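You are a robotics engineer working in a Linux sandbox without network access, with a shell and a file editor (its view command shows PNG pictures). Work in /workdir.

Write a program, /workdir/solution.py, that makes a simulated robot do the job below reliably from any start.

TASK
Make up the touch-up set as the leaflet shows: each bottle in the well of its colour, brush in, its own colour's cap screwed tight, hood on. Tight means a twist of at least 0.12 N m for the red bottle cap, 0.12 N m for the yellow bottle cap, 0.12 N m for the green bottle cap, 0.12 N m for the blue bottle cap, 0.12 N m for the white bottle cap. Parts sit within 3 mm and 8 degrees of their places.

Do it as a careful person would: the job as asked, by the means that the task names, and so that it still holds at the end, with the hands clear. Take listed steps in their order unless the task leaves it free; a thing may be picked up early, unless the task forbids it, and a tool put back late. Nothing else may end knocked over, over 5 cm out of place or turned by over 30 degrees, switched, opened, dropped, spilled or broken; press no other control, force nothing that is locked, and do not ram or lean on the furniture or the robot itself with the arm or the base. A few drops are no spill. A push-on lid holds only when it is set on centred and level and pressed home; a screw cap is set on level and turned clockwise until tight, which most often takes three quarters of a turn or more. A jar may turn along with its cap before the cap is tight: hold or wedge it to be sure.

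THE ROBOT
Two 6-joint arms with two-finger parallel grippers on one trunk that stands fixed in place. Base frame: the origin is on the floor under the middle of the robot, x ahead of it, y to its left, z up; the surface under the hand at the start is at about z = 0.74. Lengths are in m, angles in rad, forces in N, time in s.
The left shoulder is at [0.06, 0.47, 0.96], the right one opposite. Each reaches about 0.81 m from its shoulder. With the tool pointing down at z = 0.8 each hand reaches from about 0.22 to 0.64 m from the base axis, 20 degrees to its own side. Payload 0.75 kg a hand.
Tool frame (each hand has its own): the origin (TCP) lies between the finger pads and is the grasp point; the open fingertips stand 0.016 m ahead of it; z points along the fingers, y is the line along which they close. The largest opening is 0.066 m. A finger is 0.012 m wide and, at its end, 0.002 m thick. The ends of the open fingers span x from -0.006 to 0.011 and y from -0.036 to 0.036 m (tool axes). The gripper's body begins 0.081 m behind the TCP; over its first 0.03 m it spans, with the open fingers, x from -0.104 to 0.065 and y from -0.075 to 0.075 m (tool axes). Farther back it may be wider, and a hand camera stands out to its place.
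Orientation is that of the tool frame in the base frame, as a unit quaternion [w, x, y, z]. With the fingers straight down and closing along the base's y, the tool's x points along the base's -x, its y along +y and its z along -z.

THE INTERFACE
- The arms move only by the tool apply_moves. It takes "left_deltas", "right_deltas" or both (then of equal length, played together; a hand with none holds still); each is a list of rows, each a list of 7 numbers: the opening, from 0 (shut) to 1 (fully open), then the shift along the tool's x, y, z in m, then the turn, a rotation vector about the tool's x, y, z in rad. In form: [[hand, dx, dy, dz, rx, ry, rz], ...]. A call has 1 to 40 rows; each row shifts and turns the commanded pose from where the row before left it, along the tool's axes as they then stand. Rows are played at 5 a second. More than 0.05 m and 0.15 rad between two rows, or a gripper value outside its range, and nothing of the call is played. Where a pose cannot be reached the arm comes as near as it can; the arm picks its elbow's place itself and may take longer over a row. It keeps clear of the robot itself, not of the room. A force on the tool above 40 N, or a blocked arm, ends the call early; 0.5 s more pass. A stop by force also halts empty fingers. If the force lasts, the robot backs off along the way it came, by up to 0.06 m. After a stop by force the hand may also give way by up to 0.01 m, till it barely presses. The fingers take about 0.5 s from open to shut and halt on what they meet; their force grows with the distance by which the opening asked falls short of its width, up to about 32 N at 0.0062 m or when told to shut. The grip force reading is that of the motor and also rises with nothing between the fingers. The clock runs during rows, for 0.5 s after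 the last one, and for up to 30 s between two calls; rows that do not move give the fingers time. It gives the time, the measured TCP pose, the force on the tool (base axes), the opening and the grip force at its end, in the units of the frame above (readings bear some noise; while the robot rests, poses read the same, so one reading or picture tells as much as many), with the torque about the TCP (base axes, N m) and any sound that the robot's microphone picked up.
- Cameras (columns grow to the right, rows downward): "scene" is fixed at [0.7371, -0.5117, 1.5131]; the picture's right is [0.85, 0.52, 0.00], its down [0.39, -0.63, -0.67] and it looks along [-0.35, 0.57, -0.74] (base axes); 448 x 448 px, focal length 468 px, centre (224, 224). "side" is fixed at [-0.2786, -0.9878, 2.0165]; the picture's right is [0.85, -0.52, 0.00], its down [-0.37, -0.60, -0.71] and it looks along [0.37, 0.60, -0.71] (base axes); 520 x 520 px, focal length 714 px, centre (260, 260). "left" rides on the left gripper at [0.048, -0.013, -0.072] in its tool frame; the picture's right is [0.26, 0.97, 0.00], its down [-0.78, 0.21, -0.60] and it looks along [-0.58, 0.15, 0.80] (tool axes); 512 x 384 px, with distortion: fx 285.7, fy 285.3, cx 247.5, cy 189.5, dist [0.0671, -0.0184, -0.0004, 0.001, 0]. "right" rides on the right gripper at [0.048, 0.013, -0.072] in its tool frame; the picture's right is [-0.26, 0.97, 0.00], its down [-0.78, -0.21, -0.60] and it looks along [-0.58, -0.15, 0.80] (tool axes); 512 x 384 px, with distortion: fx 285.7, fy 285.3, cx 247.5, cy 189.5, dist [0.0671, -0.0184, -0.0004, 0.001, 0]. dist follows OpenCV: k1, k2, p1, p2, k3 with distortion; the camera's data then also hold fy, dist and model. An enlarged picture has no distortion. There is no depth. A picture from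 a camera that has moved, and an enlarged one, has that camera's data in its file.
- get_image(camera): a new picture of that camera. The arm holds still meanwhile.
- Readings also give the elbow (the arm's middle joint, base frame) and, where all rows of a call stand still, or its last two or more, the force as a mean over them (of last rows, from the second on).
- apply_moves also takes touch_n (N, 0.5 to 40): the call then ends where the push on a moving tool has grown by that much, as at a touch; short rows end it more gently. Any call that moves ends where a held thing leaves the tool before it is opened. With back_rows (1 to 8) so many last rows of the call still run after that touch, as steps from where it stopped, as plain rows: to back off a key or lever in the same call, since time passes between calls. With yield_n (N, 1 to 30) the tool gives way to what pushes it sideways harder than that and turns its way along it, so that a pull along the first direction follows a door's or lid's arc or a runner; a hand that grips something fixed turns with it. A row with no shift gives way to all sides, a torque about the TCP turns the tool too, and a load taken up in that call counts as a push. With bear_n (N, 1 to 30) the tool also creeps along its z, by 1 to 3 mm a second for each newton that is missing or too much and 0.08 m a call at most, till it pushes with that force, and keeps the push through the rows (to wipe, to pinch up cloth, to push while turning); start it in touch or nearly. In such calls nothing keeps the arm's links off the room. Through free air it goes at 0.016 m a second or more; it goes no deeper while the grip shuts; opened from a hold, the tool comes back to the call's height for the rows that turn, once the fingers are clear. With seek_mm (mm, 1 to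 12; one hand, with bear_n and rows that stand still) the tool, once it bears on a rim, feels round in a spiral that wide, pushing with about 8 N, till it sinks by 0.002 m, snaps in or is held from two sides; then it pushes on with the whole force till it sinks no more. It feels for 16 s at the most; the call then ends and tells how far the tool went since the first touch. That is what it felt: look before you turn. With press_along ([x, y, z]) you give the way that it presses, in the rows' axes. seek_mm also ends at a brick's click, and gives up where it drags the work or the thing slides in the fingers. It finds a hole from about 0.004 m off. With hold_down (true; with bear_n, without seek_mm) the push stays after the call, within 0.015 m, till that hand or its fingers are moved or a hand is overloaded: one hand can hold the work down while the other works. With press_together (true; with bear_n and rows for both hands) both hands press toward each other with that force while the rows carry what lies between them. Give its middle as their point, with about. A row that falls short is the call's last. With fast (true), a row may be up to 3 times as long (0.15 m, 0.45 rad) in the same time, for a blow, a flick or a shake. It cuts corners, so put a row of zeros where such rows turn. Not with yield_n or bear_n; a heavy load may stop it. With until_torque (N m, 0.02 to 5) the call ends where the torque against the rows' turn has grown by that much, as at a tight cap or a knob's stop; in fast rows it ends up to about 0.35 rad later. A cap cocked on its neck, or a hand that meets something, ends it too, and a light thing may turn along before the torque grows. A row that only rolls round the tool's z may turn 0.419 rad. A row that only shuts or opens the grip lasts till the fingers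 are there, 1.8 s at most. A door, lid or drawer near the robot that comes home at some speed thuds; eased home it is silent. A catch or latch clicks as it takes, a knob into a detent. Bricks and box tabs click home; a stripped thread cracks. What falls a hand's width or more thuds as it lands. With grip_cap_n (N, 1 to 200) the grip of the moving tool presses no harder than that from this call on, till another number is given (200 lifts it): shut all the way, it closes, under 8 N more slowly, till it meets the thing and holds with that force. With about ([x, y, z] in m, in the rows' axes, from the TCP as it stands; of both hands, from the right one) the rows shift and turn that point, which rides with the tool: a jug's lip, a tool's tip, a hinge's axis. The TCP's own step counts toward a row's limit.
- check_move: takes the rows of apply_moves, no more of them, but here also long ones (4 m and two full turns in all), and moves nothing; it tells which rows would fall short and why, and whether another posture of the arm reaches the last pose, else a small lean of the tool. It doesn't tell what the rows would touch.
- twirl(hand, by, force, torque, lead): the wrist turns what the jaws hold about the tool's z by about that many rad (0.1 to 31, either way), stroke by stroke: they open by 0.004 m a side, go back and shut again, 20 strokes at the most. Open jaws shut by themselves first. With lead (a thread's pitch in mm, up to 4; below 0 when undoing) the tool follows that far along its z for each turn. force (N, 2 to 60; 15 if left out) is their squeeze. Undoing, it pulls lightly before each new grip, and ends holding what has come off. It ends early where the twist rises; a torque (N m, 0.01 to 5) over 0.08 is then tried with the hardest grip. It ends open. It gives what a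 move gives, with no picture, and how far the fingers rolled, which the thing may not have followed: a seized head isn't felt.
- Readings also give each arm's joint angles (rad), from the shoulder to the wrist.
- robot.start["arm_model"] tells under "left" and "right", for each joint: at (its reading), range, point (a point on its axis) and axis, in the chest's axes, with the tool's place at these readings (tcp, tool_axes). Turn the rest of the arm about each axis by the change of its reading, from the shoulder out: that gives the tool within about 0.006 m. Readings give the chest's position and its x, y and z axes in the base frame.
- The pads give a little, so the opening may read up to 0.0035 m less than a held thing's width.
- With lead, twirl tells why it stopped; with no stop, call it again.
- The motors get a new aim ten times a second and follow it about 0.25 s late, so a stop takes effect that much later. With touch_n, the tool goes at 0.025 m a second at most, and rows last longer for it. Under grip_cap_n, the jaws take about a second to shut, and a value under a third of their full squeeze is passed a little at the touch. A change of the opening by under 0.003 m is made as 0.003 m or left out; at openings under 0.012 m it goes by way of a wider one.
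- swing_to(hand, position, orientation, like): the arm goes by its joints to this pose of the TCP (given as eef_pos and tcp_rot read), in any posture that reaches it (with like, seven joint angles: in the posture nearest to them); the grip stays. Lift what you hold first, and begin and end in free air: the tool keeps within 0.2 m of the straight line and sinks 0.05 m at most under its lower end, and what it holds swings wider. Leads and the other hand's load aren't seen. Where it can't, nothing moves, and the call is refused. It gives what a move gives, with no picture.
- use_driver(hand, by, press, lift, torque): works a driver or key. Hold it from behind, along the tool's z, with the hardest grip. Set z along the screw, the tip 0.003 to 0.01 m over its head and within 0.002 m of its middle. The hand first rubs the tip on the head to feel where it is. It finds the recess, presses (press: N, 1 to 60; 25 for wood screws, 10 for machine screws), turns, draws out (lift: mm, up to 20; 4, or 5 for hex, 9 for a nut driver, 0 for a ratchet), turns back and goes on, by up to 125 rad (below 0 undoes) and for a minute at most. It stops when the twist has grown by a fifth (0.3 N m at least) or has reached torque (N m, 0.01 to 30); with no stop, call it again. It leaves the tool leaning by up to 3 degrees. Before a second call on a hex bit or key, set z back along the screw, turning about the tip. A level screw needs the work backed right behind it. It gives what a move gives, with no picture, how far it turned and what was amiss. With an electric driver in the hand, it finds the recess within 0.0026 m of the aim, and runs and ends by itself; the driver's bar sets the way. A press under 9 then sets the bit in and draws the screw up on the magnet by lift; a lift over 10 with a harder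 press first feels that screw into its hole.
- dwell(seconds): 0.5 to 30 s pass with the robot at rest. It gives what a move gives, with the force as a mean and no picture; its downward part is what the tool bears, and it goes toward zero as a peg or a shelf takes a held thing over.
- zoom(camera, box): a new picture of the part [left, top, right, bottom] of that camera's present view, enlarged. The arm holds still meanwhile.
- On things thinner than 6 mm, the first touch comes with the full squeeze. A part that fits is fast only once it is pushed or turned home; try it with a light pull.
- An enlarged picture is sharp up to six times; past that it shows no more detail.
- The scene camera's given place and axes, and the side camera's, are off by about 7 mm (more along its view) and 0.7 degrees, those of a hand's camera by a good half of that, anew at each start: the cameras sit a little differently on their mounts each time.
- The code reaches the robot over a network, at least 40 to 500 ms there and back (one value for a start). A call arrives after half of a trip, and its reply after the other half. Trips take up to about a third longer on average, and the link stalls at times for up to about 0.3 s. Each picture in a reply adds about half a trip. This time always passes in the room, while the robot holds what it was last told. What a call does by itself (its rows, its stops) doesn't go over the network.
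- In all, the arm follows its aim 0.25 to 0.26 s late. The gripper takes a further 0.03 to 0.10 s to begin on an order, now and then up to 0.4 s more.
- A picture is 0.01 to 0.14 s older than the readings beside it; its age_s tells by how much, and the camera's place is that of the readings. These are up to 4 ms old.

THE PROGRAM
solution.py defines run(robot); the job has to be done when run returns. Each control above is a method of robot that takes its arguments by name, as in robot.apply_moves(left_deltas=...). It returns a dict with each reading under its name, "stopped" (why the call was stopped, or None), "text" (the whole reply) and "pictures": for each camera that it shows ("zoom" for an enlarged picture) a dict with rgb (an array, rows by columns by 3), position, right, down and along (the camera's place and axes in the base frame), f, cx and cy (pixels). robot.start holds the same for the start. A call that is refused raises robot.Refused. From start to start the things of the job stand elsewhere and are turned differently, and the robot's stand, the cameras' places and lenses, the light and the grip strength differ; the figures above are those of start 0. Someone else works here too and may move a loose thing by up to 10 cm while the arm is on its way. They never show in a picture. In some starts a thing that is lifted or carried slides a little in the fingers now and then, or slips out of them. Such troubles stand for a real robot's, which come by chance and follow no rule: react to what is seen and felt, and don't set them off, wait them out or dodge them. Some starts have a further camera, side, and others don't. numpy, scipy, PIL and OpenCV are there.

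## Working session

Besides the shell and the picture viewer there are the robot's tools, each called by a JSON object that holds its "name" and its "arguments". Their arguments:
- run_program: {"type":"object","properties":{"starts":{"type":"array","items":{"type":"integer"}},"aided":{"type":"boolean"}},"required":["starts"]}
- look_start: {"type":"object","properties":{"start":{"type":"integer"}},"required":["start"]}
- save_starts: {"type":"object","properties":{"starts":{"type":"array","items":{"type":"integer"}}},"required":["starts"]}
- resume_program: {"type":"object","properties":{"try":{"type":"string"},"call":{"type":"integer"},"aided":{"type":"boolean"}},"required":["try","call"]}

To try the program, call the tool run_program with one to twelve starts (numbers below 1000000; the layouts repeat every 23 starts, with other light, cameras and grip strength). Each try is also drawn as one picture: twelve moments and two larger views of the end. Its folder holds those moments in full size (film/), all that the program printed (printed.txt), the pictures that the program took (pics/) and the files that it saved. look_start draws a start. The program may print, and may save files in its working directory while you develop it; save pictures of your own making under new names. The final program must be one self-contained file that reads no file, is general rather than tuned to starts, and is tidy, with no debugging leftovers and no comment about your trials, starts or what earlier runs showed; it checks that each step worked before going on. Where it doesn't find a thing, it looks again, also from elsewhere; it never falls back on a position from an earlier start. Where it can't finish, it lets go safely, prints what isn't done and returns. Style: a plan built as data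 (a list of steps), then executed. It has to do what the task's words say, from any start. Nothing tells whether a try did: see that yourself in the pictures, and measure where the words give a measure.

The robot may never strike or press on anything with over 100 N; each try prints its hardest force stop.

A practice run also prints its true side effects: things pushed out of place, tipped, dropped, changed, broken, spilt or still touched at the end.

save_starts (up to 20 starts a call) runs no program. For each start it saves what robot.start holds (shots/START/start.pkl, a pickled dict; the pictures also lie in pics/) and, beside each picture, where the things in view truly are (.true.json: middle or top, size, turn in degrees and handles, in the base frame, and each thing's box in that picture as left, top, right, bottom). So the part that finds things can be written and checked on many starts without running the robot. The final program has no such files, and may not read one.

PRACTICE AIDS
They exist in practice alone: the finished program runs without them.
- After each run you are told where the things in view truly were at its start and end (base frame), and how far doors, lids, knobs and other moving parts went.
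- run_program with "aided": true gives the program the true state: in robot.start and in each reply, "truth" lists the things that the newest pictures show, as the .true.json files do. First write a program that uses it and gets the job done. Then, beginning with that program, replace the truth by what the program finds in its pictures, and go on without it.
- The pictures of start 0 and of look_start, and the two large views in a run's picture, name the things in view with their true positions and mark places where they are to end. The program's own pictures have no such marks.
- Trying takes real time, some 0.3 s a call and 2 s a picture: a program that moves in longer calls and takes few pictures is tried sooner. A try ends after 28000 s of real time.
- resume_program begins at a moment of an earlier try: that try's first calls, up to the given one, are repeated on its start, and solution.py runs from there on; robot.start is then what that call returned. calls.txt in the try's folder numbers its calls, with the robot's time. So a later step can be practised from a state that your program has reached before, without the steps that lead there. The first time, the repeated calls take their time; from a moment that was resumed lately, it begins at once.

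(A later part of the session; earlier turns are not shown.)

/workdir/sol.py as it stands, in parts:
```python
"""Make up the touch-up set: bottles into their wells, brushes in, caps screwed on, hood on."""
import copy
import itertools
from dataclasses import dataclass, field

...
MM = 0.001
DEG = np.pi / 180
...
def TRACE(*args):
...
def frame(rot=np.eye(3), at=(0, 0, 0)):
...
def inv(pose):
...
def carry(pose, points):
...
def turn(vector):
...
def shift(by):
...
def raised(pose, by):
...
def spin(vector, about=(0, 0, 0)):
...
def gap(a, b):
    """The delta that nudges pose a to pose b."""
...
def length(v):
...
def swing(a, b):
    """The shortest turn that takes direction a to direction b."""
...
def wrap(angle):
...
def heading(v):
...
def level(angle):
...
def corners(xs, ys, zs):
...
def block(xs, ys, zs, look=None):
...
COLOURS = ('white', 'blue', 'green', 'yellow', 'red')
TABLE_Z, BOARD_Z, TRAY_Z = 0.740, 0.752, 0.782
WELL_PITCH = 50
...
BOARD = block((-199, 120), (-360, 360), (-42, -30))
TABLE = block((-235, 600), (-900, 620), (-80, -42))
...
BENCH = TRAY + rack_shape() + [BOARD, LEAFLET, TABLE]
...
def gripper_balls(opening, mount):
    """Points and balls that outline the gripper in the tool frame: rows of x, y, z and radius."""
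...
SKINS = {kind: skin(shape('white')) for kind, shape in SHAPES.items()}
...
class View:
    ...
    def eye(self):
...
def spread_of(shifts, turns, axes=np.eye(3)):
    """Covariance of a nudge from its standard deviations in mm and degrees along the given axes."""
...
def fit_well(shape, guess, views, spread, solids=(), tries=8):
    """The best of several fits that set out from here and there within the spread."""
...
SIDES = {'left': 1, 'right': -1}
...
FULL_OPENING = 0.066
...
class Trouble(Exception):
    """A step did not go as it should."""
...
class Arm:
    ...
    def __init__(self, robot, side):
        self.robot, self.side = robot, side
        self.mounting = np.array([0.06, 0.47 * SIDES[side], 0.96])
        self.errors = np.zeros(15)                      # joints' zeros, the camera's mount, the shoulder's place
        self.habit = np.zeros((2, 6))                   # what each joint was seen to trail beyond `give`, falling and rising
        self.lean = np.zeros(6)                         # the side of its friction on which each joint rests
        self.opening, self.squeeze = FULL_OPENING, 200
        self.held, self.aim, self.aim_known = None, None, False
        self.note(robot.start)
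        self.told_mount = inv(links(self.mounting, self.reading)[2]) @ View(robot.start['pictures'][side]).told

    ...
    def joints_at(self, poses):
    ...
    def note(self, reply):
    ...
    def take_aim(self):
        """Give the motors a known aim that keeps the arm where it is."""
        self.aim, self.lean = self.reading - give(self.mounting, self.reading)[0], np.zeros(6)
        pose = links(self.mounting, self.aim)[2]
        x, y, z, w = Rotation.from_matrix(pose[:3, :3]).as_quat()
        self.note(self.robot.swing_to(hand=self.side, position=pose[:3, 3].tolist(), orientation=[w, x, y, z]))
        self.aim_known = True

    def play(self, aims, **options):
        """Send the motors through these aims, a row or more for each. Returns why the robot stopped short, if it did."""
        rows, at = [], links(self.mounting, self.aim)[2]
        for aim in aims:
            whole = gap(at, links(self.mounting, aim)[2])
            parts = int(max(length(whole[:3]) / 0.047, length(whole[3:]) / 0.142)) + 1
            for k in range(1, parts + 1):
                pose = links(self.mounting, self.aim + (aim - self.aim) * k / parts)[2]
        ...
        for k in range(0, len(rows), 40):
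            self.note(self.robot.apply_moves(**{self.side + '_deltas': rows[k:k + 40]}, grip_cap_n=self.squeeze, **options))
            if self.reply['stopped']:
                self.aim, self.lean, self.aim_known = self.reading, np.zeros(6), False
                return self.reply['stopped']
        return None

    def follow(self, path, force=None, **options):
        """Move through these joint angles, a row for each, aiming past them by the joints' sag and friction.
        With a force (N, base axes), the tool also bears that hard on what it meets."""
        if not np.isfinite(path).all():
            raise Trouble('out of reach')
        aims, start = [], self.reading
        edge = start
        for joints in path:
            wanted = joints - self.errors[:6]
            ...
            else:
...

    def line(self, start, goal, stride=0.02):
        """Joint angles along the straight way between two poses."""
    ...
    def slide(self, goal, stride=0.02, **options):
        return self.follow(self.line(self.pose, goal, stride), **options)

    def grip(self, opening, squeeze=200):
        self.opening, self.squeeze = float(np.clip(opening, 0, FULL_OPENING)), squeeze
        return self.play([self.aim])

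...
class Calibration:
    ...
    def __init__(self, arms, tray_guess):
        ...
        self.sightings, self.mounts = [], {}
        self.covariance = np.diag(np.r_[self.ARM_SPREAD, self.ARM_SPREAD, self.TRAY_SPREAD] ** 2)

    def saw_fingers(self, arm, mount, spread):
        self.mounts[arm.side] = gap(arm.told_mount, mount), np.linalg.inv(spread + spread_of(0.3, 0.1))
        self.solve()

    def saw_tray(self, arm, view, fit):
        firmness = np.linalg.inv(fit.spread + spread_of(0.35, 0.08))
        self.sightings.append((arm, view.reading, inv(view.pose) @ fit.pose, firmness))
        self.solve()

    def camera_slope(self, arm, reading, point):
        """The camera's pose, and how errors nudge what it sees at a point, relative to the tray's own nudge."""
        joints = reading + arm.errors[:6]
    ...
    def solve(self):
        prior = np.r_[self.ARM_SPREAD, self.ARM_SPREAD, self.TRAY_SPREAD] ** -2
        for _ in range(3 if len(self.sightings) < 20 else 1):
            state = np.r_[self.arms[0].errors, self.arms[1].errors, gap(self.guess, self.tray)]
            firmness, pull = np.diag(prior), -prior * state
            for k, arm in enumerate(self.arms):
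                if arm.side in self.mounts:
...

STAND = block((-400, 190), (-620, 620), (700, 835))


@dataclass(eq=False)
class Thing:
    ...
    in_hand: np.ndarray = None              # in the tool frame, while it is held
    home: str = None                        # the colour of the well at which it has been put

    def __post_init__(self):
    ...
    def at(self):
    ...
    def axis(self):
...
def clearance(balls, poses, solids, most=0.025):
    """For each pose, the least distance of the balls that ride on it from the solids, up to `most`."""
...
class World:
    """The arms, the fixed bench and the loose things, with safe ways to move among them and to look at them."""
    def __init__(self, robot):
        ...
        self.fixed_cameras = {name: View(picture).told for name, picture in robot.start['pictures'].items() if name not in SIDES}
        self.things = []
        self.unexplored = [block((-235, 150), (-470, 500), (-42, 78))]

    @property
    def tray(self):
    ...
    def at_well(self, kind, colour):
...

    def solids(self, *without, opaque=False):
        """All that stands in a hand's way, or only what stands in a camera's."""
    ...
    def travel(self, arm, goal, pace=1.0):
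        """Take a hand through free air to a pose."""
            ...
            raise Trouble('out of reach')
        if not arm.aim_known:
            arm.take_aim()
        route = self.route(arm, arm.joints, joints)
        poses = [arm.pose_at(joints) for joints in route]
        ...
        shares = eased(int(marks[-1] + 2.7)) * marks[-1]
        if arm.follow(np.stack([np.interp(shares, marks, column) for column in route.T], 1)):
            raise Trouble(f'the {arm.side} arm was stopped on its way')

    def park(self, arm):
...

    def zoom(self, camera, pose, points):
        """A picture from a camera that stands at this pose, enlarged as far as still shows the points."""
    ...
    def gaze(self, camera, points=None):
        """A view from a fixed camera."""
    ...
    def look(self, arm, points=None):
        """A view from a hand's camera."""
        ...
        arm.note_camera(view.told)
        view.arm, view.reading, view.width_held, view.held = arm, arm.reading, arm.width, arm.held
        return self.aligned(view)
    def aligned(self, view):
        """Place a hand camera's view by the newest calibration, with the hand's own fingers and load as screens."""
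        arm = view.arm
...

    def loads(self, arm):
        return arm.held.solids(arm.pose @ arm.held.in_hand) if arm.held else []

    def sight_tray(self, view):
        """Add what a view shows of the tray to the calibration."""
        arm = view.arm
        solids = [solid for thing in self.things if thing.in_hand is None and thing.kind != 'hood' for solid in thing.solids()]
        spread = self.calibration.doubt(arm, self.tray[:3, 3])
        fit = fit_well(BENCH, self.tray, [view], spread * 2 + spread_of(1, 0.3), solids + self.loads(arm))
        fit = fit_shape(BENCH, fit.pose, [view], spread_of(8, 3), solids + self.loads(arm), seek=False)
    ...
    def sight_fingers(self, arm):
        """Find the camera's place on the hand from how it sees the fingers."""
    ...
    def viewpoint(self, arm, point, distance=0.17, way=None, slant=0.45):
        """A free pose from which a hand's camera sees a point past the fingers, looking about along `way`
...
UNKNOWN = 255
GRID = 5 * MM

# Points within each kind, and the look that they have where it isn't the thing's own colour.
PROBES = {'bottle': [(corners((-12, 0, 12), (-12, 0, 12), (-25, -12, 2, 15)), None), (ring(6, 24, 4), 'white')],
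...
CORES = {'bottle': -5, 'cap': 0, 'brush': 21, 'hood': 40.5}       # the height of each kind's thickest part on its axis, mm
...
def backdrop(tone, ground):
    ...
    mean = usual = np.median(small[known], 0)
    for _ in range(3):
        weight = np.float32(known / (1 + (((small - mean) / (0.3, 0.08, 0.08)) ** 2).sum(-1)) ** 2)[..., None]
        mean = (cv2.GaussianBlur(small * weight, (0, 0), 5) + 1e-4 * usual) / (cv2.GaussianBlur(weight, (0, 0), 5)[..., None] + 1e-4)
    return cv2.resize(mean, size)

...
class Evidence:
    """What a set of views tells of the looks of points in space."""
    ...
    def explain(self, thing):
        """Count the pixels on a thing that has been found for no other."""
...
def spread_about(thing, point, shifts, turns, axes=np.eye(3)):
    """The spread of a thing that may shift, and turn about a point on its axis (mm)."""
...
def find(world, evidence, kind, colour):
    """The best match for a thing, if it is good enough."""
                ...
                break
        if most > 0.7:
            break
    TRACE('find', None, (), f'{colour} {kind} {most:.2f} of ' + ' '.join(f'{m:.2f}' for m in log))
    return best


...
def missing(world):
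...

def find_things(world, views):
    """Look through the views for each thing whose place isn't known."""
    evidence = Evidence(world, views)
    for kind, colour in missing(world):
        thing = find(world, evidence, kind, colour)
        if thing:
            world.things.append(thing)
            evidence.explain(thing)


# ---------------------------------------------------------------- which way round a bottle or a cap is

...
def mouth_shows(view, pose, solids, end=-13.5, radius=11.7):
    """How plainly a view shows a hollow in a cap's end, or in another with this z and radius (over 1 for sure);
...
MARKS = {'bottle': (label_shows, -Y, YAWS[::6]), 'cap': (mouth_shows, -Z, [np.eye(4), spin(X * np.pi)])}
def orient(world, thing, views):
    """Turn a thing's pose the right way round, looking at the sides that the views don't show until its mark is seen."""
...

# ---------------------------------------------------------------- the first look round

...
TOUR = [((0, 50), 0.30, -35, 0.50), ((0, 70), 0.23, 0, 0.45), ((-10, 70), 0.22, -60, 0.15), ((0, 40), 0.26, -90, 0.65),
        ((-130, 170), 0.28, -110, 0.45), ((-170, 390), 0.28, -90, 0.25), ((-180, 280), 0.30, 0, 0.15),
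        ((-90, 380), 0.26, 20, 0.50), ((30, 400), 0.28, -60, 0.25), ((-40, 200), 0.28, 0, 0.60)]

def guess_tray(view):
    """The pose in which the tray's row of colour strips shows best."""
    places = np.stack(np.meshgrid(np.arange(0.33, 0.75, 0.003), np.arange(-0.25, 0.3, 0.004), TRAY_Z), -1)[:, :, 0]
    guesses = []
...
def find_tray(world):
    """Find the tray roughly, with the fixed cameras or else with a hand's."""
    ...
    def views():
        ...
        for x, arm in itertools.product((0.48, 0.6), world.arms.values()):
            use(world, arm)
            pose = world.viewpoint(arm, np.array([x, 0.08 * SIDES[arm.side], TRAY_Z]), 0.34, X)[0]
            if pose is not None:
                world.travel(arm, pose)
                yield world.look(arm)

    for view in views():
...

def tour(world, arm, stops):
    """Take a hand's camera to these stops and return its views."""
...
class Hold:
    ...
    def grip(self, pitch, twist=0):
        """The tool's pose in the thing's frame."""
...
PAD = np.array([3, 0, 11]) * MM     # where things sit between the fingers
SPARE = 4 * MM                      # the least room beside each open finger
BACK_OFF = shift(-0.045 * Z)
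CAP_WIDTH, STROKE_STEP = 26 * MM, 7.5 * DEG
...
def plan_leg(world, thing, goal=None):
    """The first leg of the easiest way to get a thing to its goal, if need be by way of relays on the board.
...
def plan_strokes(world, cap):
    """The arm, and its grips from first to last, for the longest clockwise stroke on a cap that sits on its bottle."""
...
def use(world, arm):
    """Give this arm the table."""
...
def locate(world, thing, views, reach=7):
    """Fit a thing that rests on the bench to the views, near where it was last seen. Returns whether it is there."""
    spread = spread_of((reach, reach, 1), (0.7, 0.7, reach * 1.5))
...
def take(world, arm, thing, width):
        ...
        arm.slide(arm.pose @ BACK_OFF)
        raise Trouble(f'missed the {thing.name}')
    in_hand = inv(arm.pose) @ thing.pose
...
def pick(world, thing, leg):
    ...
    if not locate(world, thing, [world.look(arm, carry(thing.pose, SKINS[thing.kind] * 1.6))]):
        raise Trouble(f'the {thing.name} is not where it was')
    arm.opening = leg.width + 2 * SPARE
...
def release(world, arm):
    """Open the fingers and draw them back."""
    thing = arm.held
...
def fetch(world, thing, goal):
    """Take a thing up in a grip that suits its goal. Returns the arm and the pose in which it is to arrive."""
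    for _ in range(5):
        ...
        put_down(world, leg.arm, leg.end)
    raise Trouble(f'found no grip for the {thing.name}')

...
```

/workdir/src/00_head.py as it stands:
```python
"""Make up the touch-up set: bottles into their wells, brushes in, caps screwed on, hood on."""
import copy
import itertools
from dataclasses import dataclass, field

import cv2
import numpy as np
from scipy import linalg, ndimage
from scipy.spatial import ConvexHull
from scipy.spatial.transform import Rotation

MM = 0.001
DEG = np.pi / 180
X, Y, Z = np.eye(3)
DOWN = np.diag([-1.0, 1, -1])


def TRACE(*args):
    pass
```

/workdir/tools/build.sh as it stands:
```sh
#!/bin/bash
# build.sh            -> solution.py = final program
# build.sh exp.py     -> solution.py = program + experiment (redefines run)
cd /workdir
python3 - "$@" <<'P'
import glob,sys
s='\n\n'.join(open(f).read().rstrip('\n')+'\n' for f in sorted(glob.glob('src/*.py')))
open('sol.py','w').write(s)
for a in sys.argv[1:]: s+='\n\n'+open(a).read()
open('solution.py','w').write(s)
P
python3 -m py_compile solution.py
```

```bash
cd /workdir && python3 - <<'P'
s=open('src/40_arm.py').read()
s=s.replace("""        self.note(self.robot.swing_to(hand=self.side, position=pose[:3, 3].tolist(), orientation=[w, x, y, z]))
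        self.aim_known = True
""","""        try:
            self.note(self.robot.swing_to(hand=self.side, position=pose[:3, 3].tolist(), orientation=[w, x, y, z]))
        except self.robot.Refused:
            self.aim = self.reading
        self.aim_known = True
""")
s=s.replace("""                return self.reply['stopped']
        return None
""","""                return self.reply['stopped']
            if self.held and self.width < 0.4 * self.held_width:
                return 'the fingers are empty'
        return None
""")
s=s.replace("self.held, self.aim, self.aim_known = None, None, False","self.held, self.held_width, self.aim, self.aim_known = None, 0, None, False")
s=s.replace("""            raise Trouble('out of reach')
        aims""","""            raise Trouble('out of reach')
        if not self.aim_known:
            self.take_aim()
        aims""")
s=s.replace("""        return self.follow(self.line(self.pose, goal, stride), **options)
""","""        if stopped := self.follow(self.line(self.pose, goal, stride), **options):
            raise Trouble(f'the {self.side} arm stopped: {stopped}')
""")
s=s.replace("""    def grip(self, opening, squeeze=200):
        self.opening, self.squeeze = float(np.clip(opening, 0, FULL_OPENING)), squeeze
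        return self.play([self.aim])""","""    def grip(self, opening):
        self.opening = float(np.clip(opening, 0, FULL_OPENING))
        self.play([self.aim])""").replace("self.opening, self.squeeze = FULL_OPENING, 200","self.opening = FULL_OPENING").replace(", grip_cap_n=self.squeeze, **options",", **options")
open('src/40_arm.py','w').write(s)

s=open('src/50_calibration.py').read()
s=s.replace("""        self.covariance = np.diag(np.r_[self.ARM_SPREAD, self.ARM_SPREAD, self.TRAY_SPREAD] ** 2)
""","""        self.covariance = np.diag(np.r_[self.ARM_SPREAD, self.ARM_SPREAD, self.TRAY_SPREAD] ** 2)
        self.known, self.known_firmness = np.zeros(36), np.linalg.inv(self.covariance)

    @property
    def state(self):
        return np.r_[self.arms[0].errors, self.arms[1].errors, gap(self.guess, self.tray)]

    def settle(self):
        \"\"\"Sum up the pictures so far, and allow that the tray may slide a little from here on.\"\"\"
        self.covariance[30:, 30:] += spread_of((0.5, 0.5, 0), (0, 0, 0.15))
        self.known, self.known_firmness = self.state, np.linalg.inv(self.covariance)
        self.sightings, self.mounts = [], {}
""")
s=s.replace("""        prior = np.r_[self.ARM_SPREAD, self.ARM_SPREAD, self.TRAY_SPREAD] ** -2
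        for _ in range(3 if len(self.sightings) < 20 else 1):
            state = np.r_[self.arms[0].errors, self.arms[1].errors, gap(self.guess, self.tray)]
            firmness, pull = np.diag(prior), -prior * state
""","""        for _ in range(3):
            state = self.state
            firmness, pull = self.known_firmness.copy(), self.known_firmness @ (self.known - state)
""")
open('src/50_calibration.py','w').write(s)

s=open('src/60_world.py').read()
s=s.replace("""    home: str = None                        # the colour of the well at which it has been put
""","""    home: str = None                        # the well at which it has been put, by its colour, or 'tray'
    oriented: bool = False                  # whether its label or its mouth has been seen
""")
s=s.replace("""        self.unexplored = [block((-235, 150), (-470, 500), (-42, 78))]
""","""        self.unexplored = [ALL_THINGS]
""").replace("""STAND = block((-400, 190), (-620, 620), (700, 835))
""","""STAND = block((-400, 190), (-620, 620), (700, 835))
ALL_THINGS = block((-235, 150), (-470, 500), (-42, 78))     # the space in which loose things may stand, in the tray's frame
""")
s=s.replace("""    def solids(self, *without""","""    def loose(self):
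        return [thing for thing in self.things if thing.home is None]

    def solids(self, *without""")
s=s.replace("""        if not arm.aim_known:
            arm.take_aim()
        route =""","""        route =""")
s=s.replace("""        if arm.follow(np.stack([np.interp(shares, marks, column) for column in route.T], 1)):
            raise Trouble(f'the {arm.side} arm was stopped on its way')
""","""        if stopped := arm.follow(np.stack([np.interp(shares, marks, column) for column in route.T], 1)):
            raise Trouble(f'the {arm.side} arm stopped on its way: {stopped}')
""")
s=s.replace("""    def zoom(self, camera""","""    def use(self, arm):
        \"\"\"Give this arm the table.\"\"\"
        for other in self.arms.values():
            if other is not arm:
                self.park(other)

    def zoom(self, camera""")
s=s.replace("""    def loads(self, arm):
        return arm.held.solids(arm.pose @ arm.held.in_hand) if arm.held else []
""","""    def loads(self):
        \"\"\"What the hands hold, as far as it hides things.\"\"\"
        return [solid for arm in self.arms.values() if arm.held for solid in arm.held.solids(arm.pose @ arm.held.in_hand) if solid[0].look]
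""")
s=s.replace("""        solids = [solid for thing in self.things if thing.in_hand is None and thing.kind != 'hood' for solid in thing.solids()]
""","""        solids = self.screens()
""").replace("solids + self.loads(arm)","solids")
s=s.replace("""    def sight_tray(self, view):""","""    def screens(self):
        \"\"\"The things that may hide the bench.\"\"\"
        return self.loads() + [solid for thing in self.things if thing.in_hand is None for solid in thing.solids() if solid[0].look]

    def sight_tray(self, view):""")
s=s.replace("view.arm, view.reading, view.width_held, view.held = arm, arm.reading, arm.width, arm.held","view.arm, view.reading, view.width_held = arm, arm.reading, arm.width").replace("with the hand's own fingers and load as screens","with the hand's own fingers as screens")
s+='''
    def approach(self, point, distance, way=None, slant=0.45, within=np.inf, arms=None):
        """Take the camera of the hand that does it best to such a viewpoint. Returns that arm, if any comes near enough."""
        options = [(*self.viewpoint(arm, point, distance, way, slant), arm) for arm in arms or self.arms.values()]
        pose, cost, arm = min(options, key=lambda option: option[1])
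        if cost >= within:
            return None
        self.use(arm)
        arm.opening = FULL_OPENING
        self.travel(arm, pose)
        return arm

    def close_views(self, point, size):
        """Views of what lies within `size` mm of a point from two sides, each after the camera has got used to the light."""
        views = []
        for bearing in (-1.0, 1.0):
            if arm := self.approach(point, 0.23 if self.unexplored else 0.19, level(bearing)):
                self.robot.dwell(seconds=1.5)
                views.append(self.look(arm, point + corners(*[(-size, size)] * 3)))
        return views
'''
open('src/60_world.py','w').write(s)

s=open('src/62_finding.py').read()
s=s.replace("""    \"\"\"The best match for a thing, if it is good enough.\"\"\"""","""    \"\"\"The best match for a thing, if there is a passable one, and its merit.\"\"\"""")
s=s.replace("    return best\n","    return best, most\n").replace("        if most > 0.7:\n","        if most > SURE:\n").replace("GRID = 5 * MM\n","GRID = 5 * MM\nSURE = 0.7                      # the merit of a match that needs no closer look\n")
a=s.index("def find_things")
s=s[:a]+'''def find_things(world, views):
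    """Look through the views for each thing whose place isn't known. Returns those found, each with its merit."""
    evidence, found = Evidence(world, views), []
    for kind, colour in missing(world):
        thing, merit = find(world, evidence, kind, colour)
        if thing:
            world.things.append(thing)
            evidence.explain(thing)
            found.append((thing, merit))
    return found
'''
open('src/62_finding.py','w').write(s)

s=open('src/65_survey.py').read()
s=s.replace("the first look round","looking round")
s=s.replace("""

def guess_tray""","""CLOSE_TOUR = [((x, y), 0.23, -50 * (k % 3), 0.3) for k, (y, x) in enumerate(itertools.product((50, 180, 310, 430), (-190, -65, 60)))]


def guess_tray""")
s=s.replace("""            use(world, arm)
            pose = world.viewpoint(arm, np.array([x, 0.08 * SIDES[arm.side], TRAY_Z]), 0.34, X)[0]
            if pose is not None:
                world.travel(arm, pose)
                yield world.look(arm)
""","""            if world.approach(np.array([x, 0.08 * SIDES[arm.side], TRAY_Z]), 0.34, X, arms=[arm]):
                yield world.look(arm)
""")
a=s.index("def tour(")
s=s[:a]+'''def tour(world, stops, pause=0):
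    """Take each hand's camera to these stops and return the views."""
    views = []
    for arm, ((x, y), distance, bearing, slant) in itertools.product(world.arms.values(), stops):
        side = SIDES[arm.side]
        if world.approach(carry(world.tray, np.array([x, y * side, -15]) * MM), distance, level(bearing * side * DEG), slant, arms=[arm]):
            if pause:
                world.robot.dwell(seconds=pause)
            views.append(world.look(arm))
            world.sight_tray(views[-1])
    return views


def fixed_views(world):
    """Views of the whole bench from the fixed cameras, each set right by how it shows the tray."""
    views = []
    world.use(None)
    for camera in list(world.fixed_cameras):
        view = world.gaze(camera, carry(world.tray, corners((-130, 40), (-140, 140), (0,))))
        fit = fit_well(BENCH, world.tray, [view], spread_of(14, 0.8), world.screens(), 4)
        TRACE('fixed', view, [(BENCH, fit.pose)], f'{fit.support:.2f} {fit.count}')
        if fit.support > 0.6 and fit.count > 50:
            view.pose = world.fixed_cameras[camera] = world.tray @ inv(fit.pose) @ view.pose
            views += [view] + [world.gaze(camera, carry(world.tray, corners((-220, 130), ys, (-30,))))
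                               for ys in ((-460, -130), (-170, 170), (130, 490))]
        else:
            del world.fixed_cameras[camera]
    return views


def survey(world):
    """Find each thing that is not in its place, looking closer at doubtful ones and from elsewhere for missing ones."""
    world.things, world.unexplored = [thing for thing in world.things if thing.home], [ALL_THINGS]
    views, fixed = tour(world, TOUR), fixed_views(world)
    looked_at, toured_close = [], False
    for rounds_left in (3, 2, 1, 0):
        views = [world.aligned(view) for view in views]
        doubtful = [thing for thing, merit in find_things(world, views + fixed)
                    if merit < (0.55 if not rounds_left or any(length(thing.at - point) < 0.02 for point in looked_at) else SURE)]
        world.things = [thing for thing in world.things if thing not in doubtful]
        if not missing(world) or not rounds_left:
            break
        new = [thing.at for thing in doubtful if all(length(thing.at - point) > 0.02 for point in looked_at)]
        if len(new) < len(missing(world)) and not toured_close:
            views, toured_close = views + tour(world, CLOSE_TOUR, 1), True
        for point in new:
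            views += world.close_views(point, 60)
        looked_at += new
    world.unexplored = []
    for thing in world.loose():
        if thing.kind in MARKS:
            orient(world, thing, views + fixed)
    TRACE('survey', world)


def set_up(world):
    """Find the tray, and how the cameras sit on the hands."""
    for arm in world.arms.values():
        arm.take_aim()
        world.park(arm)
        world.sight_fingers(arm)
    find_tray(world)
'''
open('src/65_survey.py','w').write(s)
P
cat > src/80_hands.py <<'P'
# ---------------------------------------------------------------- picking up and putting down

def locate(world, thing, views, reach=7):
    """Fit a thing that rests on the bench to the views, near where it was last seen. Returns whether it is there."""
    rocking = 4 if thing.kind == 'brush' and abs(thing.axis[2]) < 0.9 else 0.7
    spread = spread_about(thing.pose, CORES[thing.kind], (reach, reach, 1), (rocking, rocking, reach * 1.5))
    fit = fit_well(thing.shape, thing.pose, views, spread, world.solids(thing, opaque=True) + world.loads(), 2)
    TRACE('locate', views[-1], [(thing.shape, fit.pose)], f'{thing.name} {fit.support:.2f} {fit.count} {fit.hold:.2f} {(gap(thing.pose, fit.pose) / (MM, MM, MM, DEG, DEG, DEG)).round(1)}')
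    good = fit.support > 0.5 and fit.count > 20
    if good:
        thing.pose = fit.pose
    return good


def look_at(world, arm, thing, pose=None):
    return world.look(arm, carry(thing.pose if pose is None else pose, SKINS[thing.kind] * 1.5))


def sight_load(world, arm):
    """See how the held thing sits in the fingers; it may have slid there."""
    thing = arm.held
    view = look_at(world, arm, thing, arm.pose @ thing.in_hand)
    guess, lever = view.tool @ thing.in_hand, np.eye(6)
    lever[:3, 3:] = np.cross(carry(view.tool, PAD) - guess[:3, 3], np.eye(3)).T
    fits = []
    for slid, turned in ((2, 5), (5, 15)):
        spread = lever @ spread_of((slid, 0.4, slid), (1, turned, 1), view.tool[:3, :3]) @ lever.T
        fits.append(fit_well(thing.shape, guess, [view], spread, tries=1 + 4 * len(fits)))
        if fits[0].support > 0.7:
            break
    fit = fits[-1] if fits[-1].support > fits[0].support + 0.1 else fits[0]
    TRACE('load', view, [(thing.shape, fit.pose)], f'{thing.name} {fit.support:.2f} {fit.count} {len(fits)} {(gap(thing.in_hand, inv(view.tool) @ fit.pose) / (MM, MM, MM, DEG, DEG, DEG)).round(1)}')
    if fit.support > 0.5 and fit.count > 15:
        thing.in_hand = inv(view.tool) @ fit.pose


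def roomy_opening(world, arm, tool, thing, width):
    """The opening that keeps the fingers clearest of both a thing and its neighbours."""
    spares = SPARE + np.array([0, 1, 2, 4]) * MM
    solids = [solid for solid in world.solids(thing) if solid[0] not in (BOARD, TABLE)]
    room = [clearance(gripper_balls(width + 2 * spare, arm.mount), tool, solids)[0] for spare in spares]
    return min(width + 2 * spares[np.minimum(spares, room).argmax()], FULL_OPENING)


def hover(world, thing, leg):
    """Take the hand to just before its grip and look at the thing. Returns whether it lies as planned."""
    arm = leg.arm
    world.use(arm)
    thing.pose = leg.start
    arm.opening = min(leg.width + 0.018, FULL_OPENING)
    world.travel(arm, thing.pose @ leg.grip @ BACK_OFF)
    if not locate(world, thing, [look_at(world, arm, thing)]):
        world.robot.dwell(seconds=1.5)
        if not locate(world, thing, [look_at(world, arm, thing)]) and all(length(thing.at - point) > 0.005 for point in world.blind_spots):
            world.blind_spots.append(thing.at)
            raise Trouble(f'the {thing.name} is not where it was')
    moved = gap(leg.start @ leg.grip, thing.pose @ leg.grip)
    return length(moved[:3]) < 0.005 and length(moved[3:]) < 9 * DEG


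def take(world, thing, leg):
    """Put the fingers round a thing and shut them."""
    arm, goal = leg.arm, thing.pose @ leg.grip
    opening = arm.opening = roomy_opening(world, arm, goal, thing, leg.width)
    arm.slide(goal @ shift(-0.018 * Z))
    arm.slide(shift(0.4 * (carry(goal, -0.018 * Z) - arm.pose[:3, 3])) @ goal, 0.01)
    TRACE('at grip', None, (), (gap(arm.pose, goal) / (MM, MM, MM, DEG, DEG, DEG)).round(1))
    arm.grip(0)
    TRACE('take', None, (), f'{thing.name} width {arm.width / MM:.1f} of {leg.width / MM:.1f} open {opening / MM:.0f}')
    if not max(leg.width - 5 * MM, 0.8 * MM) < arm.width < leg.width + 3 * MM:
        arm.grip(opening)
        raise Trouble(f'missed the {thing.name}')
    in_hand = inv(arm.pose) @ thing.pose
    middle = carry(in_hand @ leg.grip, PAD)
    squared = spin(swing((in_hand @ leg.grip)[:3, 1], Y), middle)
    arm.held, arm.held_width, thing.in_hand, thing.home = thing, arm.width, shift(-middle[1] * Y) @ squared @ in_hand, None


def lift(world, arm):
    """Raise the held thing till it is clear, first drawing it out from under whatever is over it."""
    balls, start = world.balls(arm), arm.pose
    solids = [solid for solid in world.solids() if solid[0] not in (BOARD, TABLE)]
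    ways = [0 * Z] + [level(bearing) * size for size in (0.012, 0.025, 0.045) for bearing in np.arange(12) * np.pi / 6]

    def room(way):
        poses = [shift(way * share + 0.003 * Z) @ start for share in (0.25, 0.6, 1)] + [shift(way + Z * z) @ start for z in (0.014, 0.027, 0.04)]
        return min(clearance(balls, poses, solids, 0.003).min(), 0.003) if np.isfinite(arm.joints_at(poses)).all() else -1

    rooms = np.array([room(way) - 0.04 * length(way) for way in ways])
    way = ways[rooms.argmax()] if rooms.max() > -0.002 else ways[0]
    if way.any():
        TRACE('draw out', None, (), f'{(way / MM).round()} {rooms[0] / MM:.1f} {rooms.max() / MM:.1f}')
        arm.slide(shift(way + 0.004 * Z) @ start, 0.01)
    tops = [shift(way + Z * z) @ start for z in (0.04, 0.07, 0.1)]
    arm.slide(next((top for top in tops if clearance(balls[balls[:, 3] == 0], top, solids)[0] > 0), tops[0]))


def release(world, arm):
    """Open the fingers and draw them back."""
    thing = arm.held
    thing.pose = arm.pose @ thing.in_hand
    arm.held = thing.in_hand = None
    arm.grip(roomy_opening(world, arm, arm.pose, thing, arm.held_width + 1.5 * MM))
    arm.slide(arm.pose @ BACK_OFF)


def put_down(world, arm, pose):
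    thing = arm.held
    world.travel(arm, raised(pose, 0.03) @ inv(thing.in_hand))
    sight_load(world, arm)
    goal = pose @ inv(thing.in_hand)
    arm.slide(raised(goal, 0.006))
    arm.slide(goal, 0.006, force=-0.5 * Z)
    TRACE('down', None, (), (gap(arm.pose, goal) / (MM, MM, MM, DEG, DEG, DEG)).round(1))
    release(world, arm)
    thing.pose = pose


def fetch(world, thing, goal=None):
    """Take a thing up in a grip that suits its goal. Returns the arm and the pose in which it is to arrive."""
    for _ in range(8):
        leg = plan_leg(world, thing, goal)
        if hover(world, thing, leg):
            take(world, thing, leg)
            lift(world, leg.arm)
            if leg.last:
                return leg.arm, leg.end
            put_down(world, leg.arm, leg.end)
    raise Trouble(f'found no grip for the {thing.name}')


def effort(world, thing, goal=None):
    try:
        return plan_leg(world, thing, goal).cost
    except Cornered:
        return np.inf


def effort_with(world, thing, other, pose):
    """How hard it would be to take a thing up if another stood in this pose."""
    pose, other.pose = other.pose, pose
    cost = effort(world, thing)
    other.pose = pose
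    return cost


def make_way(world, thing, seat):
    """Set aside the loose things that corner this one, and those that it would corner from its seat."""
    others = sorted((other for other in world.loose() if other is not thing), key=lambda other: length(other.at - thing.at))
    for other in others:
        in_way = (length(other.at - thing.at) < 0.15 and np.isinf(effort(world, thing))
                  and np.isfinite(effort_with(world, thing, other, raised(other.pose, -1))))
        walled_in = (other.kind != 'hood' and length(other.at - seat[:3, 3]) < 0.12
                     and effort_with(world, other, thing, seat) > effort(world, other) + 6)
        if in_way or walled_in:
            TRACE('set aside', None, (), f'{other.name} {in_way} {walled_in}')
            put_down(world, *fetch(world, other))


def free_hand(world, arm):
    """Put back what a hand holds, and draw its fingers out from among the things."""
    if arm.held:
        arm.note(world.robot.dwell(seconds=0.6))
    if arm.held and arm.width > 0.4 * arm.held_width:
        with contextlib.suppress(Trouble):
            lift(world, arm)
            put_down(world, arm, arm.held.pose)
    if arm.held:
        arm.held.in_hand, arm.held = None, None
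    if arm.opening == 0:
        arm.grip(arm.width + 2 * SPARE + 4 * MM)
    if arm.pose[2, 3] < TRAY_Z + 0.09:
        with contextlib.suppress(Trouble):
            arm.slide(arm.pose @ BACK_OFF)
P
cat > src/90_job.py <<'P'
# ---------------------------------------------------------------- the steps of the job

SEATS = {'bottle': 10, 'brush': 23.7, 'cap': 42, 'hood': 31}        # heights of the middles over the tray's top, mm
# For each kind: how far over its seat it is let go, and the heights over that at which it might land on a rim (m).
DROPS = {'bottle': (0, [0.0185]), 'brush': (0.002, [0.040]), 'cap': (0.005, [0.017, 0.005]), 'hood': (0, [0.075, 0.0185])}
FEELERS = np.array([(0, 0), (0, 0), (1.5, 0), (-1.5, 0), (0, 1.5), (0, -1.5), (2, 2), (-2, -2), (2, -2), (-2, 2)]) * MM
THREAD_PITCH = 2.4 * MM


def seat_of(world, kind, well):
    """Where a thing belongs. A bottle's label, on its -y side, faces the robot."""
    y = 0 if kind == 'hood' else (COLOURS.index(well) - 2) * WELL_PITCH
    seat = world.tray @ frame(turn(Z * -np.pi / 2 * (kind == 'bottle')), np.array([0, y, SEATS[kind]]) * MM)
    if kind in ('brush', 'cap'):
        seat[:2, 3] = world.at_well('bottle', well).at[:2]
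    return seat


def lower(world, arm, goal, mouths):
    """Lower the held thing straight down to its goal. Where it lands on a rim at one of the mouths,
    it is lifted and tried again a little to one side."""
    thing = arm.held

    def miss():
        return (arm.pose @ thing.in_hand)[:3, 3] - goal[:3, 3]

    def go(height, aside, **options):
        arm.slide(shift((*aside, height)) @ goal @ inv(thing.in_hand), 0.008, **options)
        TRACE('lower', None, (), f'h {height / MM:.0f} aside {(aside / MM).round(1)} miss {((miss() - Z * height) / MM).round(1)} F {arm.force}')

    trim = np.zeros(2)
    for feeler in FEELERS:
        for mouth in [mouth for mouth in mouths if mouth - 0.003 < miss()[2]] + [0]:
            if mouth and miss()[2] > mouth + 0.01:
                go(mouth + 0.005, trim + feeler)
                trim -= 0.4 * (miss()[:2] - feeler)
            depth = max(mouth - 0.008, -0.0015)
            if miss()[2] > depth + 0.0025:
                go(depth, trim + feeler, force=-0.5 * Z)
            if miss()[2] > max(mouth - 0.003, 0.003) and (arm.force[2] > 6 or miss()[2] > depth + 0.007):
                break
        else:
            return
        go(max(miss()[2], mouth) + 0.013, trim + feeler)
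        sight_load(world, arm)
    raise Trouble(f'the {thing.name} would not go in')


def is_seated(world, thing, well, views):
    """Whether the views show a thing at rest in its seat, or a cap on its way there."""
    play = DROPS['cap'][0] * (thing.kind == 'cap')
    seat = seat_of(world, thing.kind, well)
    for height in {play, 0}:
        thing.pose = raised(seat, height)
        if views and locate(world, thing, views, 3) and length(gap(raised(seat, height), thing.pose)[:3]) < 3.5 * MM:
            bottle = world.at_well('bottle', well)
            return thing.kind != 'brush' or not any(mouth_shows(view, bottle.pose, [], 28.5, 7.5) > 1 for view in views)
    return False


def bring(world, thing, well):
    """Fetch a thing, lower it into its seat, let go and look whether it is there."""
    above, mouths = DROPS[thing.kind]
    make_way(world, thing, seat_of(world, thing.kind, well))
    arm, end = fetch(world, thing, raised(seat_of(world, thing.kind, well), above))
    world.travel(arm, raised(end, mouths[0] + 0.025) @ inv(thing.in_hand))
    sight_load(world, arm)
    world.calibration.settle()
    world.sight_tray(world.look(arm))
    end[:3, 3] = seat_of(world, thing.kind, well)[:3, 3] + Z * above
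    lower(world, arm, end, mouths)
    release(world, arm)
    if not (is_seated(world, thing, well, [look_at(world, arm, thing)]) or is_seated(world, thing, well, world.close_views(end[:3, 3], 45))):
        raise Trouble(f'the {thing.name} is not in its place')
    thing.home = well


def the(world, kind, colour):
    for thing in world.things:
        if (thing.kind, thing.colour) == (kind, colour):
            return thing
    raise Trouble(f'found no {colour} {kind}')


def seat_bottle(world, well):
    bottle = the(world, 'bottle', well)
    for _ in range(4):
        if not bottle.home or bottle.pose[0, 1] < 0.9:
            bring(world, bottle, well)
        if not bottle.oriented:
            orient(world, bottle, [])
        if bottle.pose[0, 1] > 0.9:
            return
    raise Trouble(f'the label of the {bottle.name} is not at the front')


def seat_brush(world, well):
    if not world.at_well('brush', well):
        brushes, seat = [thing for thing in world.loose() if thing.kind == 'brush'], seat_of(world, 'brush', well)
        if not brushes:
            raise Trouble('found no brush')
        bring(world, min(brushes, key=lambda brush: effort(world, brush, seat)), well)


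def screw_cap(world, well):
    """Set a cap on and turn it, stroke by stroke, till two strokes in a row are stopped by its twist."""
    cap = the(world, 'cap', well)
    if not cap.home:
        bring(world, cap, well)
    arm, grips = plan_strokes(world, cap)
    world.use(arm)
    arm.opening = CAP_WIDTH + 2 * SPARE
    world.travel(arm, cap.pose @ grips[0] @ BACK_OFF)
    locate(world, cap, [look_at(world, arm, cap)], 3)
    TRACE('strokes', None, (), f'{arm.side} {len(grips)} tilt {np.arccos(-grips[0][2, 2]) / DEG:.0f}')
    arm.slide(cap.pose @ grips[0])
    lead = np.array([shift(-Z * THREAD_PITCH * k * STROKE_STEP / (2 * np.pi)) for k in range(len(grips))])
    lowest, turned, stalled = seat_of(world, 'cap', well)[2, 3], 0.0, False
    while turned < 8 * np.pi:
        arm.grip(0)
        if abs(arm.width - CAP_WIDTH + 0.0015) > 0.002:
            raise Trouble(f'lost the grip on the {cap.name}')
        before = heading(arm.pose[:3, 1])
        stopped = arm.follow(arm.joints_at(lead @ cap.pose @ grips)[1:], force=-0.5 * Z, until_torque=0.2 if stalled else 0.14)
        stroke = wrap(before - heading(arm.pose[:3, 1]) - 2.5) + 2.5
        TRACE('stroke', None, (), f'{stroke / DEG:.0f} total {(turned + stroke) / DEG:.0f} w {arm.width / MM:.1f} T {arm.torque} F {arm.force} off {((arm.pose @ inv(grips[min(int(round(stroke / STROKE_STEP)), len(grips) - 1)]))[:3, 3] - cap.at).round(4) / MM}')
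        arm.grip(CAP_WIDTH + 2 * SPARE)
        turned += stroke
        twisted = stopped is not None and 'torque' in stopped
        cap.pose = raised(cap.pose, max(-THREAD_PITCH * stroke / (2 * np.pi), lowest - cap.at[2]))
        if twisted and stalled and stroke < 30 * DEG:
            arm.slide(arm.pose @ BACK_OFF)
            return
        stalled = twisted
        arm.follow(arm.joints_at(cap.pose @ grips[:max(int(stroke / STROKE_STEP), 1)][::-1]))
    raise Trouble(f'the {cap.name} would not tighten')


def seat_hood(world, well):
    hood = the(world, 'hood', 'dark')
    if not hood.home:
        bring(world, hood, well)


def inspect(world, well):
    """Look what stands at a well, or over the tray, and put the world's list right."""
    kinds = ('hood',) if well == 'tray' else ('bottle', 'cap', 'brush')
    views = world.close_views(carry(seat_of(world, kinds[0], well), Z * 0.03), 55)
    for kind in kinds:
        if kind == 'brush' and world.at_well('cap', well):
            break
        thing = world.at_well(kind, well) or Thing(kind, {'hood': 'dark', 'brush': 'white'}.get(kind, well), np.eye(4), home=well)
        world.things = [other for other in world.things if other is not thing]
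        if (kind == kinds[0] or world.at_well('bottle', well)) and is_seated(world, thing, well, views):
            world.things.append(thing)


def recover(world, well):
    """After a step has gone wrong: empty the hands and see afresh where everything is."""
    for arm in world.arms.values():
        free_hand(world, arm)
    world.things, world.unexplored = [thing for thing in world.things if thing.home], [ALL_THINGS]
    inspect(world, well)
    survey(world)


# ---------------------------------------------------------------- the plan

@dataclass(frozen=True)
class Step:
    stage: int                  # as the leaflet orders them
    words: str
    action: object
    kind: str
    well: str


WELLS = ('green', 'blue', 'yellow', 'white', 'red')     # from the middle outward
PLAN = [*(Step(1, f'{well} bottle into its well', seat_bottle, 'bottle', well) for well in WELLS),
        *(Step(2, f'a brush into the {well} bottle', seat_brush, 'brush', well) for well in WELLS),
        *(Step(3, f'{well} cap screwed tight', screw_cap, 'cap', well) for well in WELLS),
        Step(4, 'hood on', seat_hood, 'hood', 'tray')]
TRIES = 5


def next_step(done, failures):
    """The step to take now: of the earliest stage, the one that has failed least, if all that goes under it is done."""
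    ready = [step for step in PLAN if step not in done and failures[step] < TRIES
             and all(other in done for other in PLAN if other.stage < step.stage and step.well in (other.well, 'tray'))]
    return min(ready, key=lambda step: (step.stage, failures[step]), default=None)


def carry_out(world, done):
    setbacks, failures = (Trouble, world.robot.Refused), collections.Counter()
    while step := next_step(done, failures):
        TRACE('step', None, (), step.words)
        try:
            step.action(world, step.well)
            done.add(step)
        except setbacks as setback:
            print(f'{step.words}: {setback}')
            TRACE('TROUBLE', None, (), f'{step.words}: {setback}')
            failures[step] += 1
            for _ in range(3):
                with contextlib.suppress(*setbacks):
                    recover(world, step.well)
                    break
            done -= {other for other in done if not world.at_well(other.kind, other.well)}


def run(robot):
    world, done = World(robot), set()
    try:
        set_up(world)
        survey(world)
        carry_out(world, done)
    except (Trouble, robot.Refused) as setback:
        print(f'Had to stop: {setback}')
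    for arm in world.arms.values():
        with contextlib.suppress(Trouble, robot.Refused):
            free_hand(world, arm)
            world.park(arm)
    left = [step.words for step in PLAN if step not in done]
    print('Not done: ' + '; '.join(left) if left else 'All done.')
P
sed -i 's/^import copy$/import collections\nimport contextlib\nimport copy/; s/^from dataclasses import dataclass, field/from dataclasses import dataclass/' src/00_head.py
sed -i 's/^        self.things = \[\]$/        self.things = []\n        self.blind_spots = []                   # places where a hand once failed to see a thing from close by/' src/60_world.py
tools/build.sh && python3 -m pyflakes sol.py 2>&1 | head
```

```text
python3.13: No module named pyflakes
```

```bash
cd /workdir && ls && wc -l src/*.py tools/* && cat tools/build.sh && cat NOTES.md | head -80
```

```text
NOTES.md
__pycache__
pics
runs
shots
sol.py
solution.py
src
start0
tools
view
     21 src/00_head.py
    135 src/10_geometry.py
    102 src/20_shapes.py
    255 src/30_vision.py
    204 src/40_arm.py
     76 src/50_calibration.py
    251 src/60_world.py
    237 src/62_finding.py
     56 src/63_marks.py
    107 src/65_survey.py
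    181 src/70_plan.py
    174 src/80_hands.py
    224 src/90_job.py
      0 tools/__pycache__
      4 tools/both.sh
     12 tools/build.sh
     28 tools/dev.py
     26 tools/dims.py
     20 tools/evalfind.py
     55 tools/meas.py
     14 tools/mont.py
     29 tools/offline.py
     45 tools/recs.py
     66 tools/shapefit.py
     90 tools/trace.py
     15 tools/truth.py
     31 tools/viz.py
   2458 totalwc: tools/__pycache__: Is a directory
```

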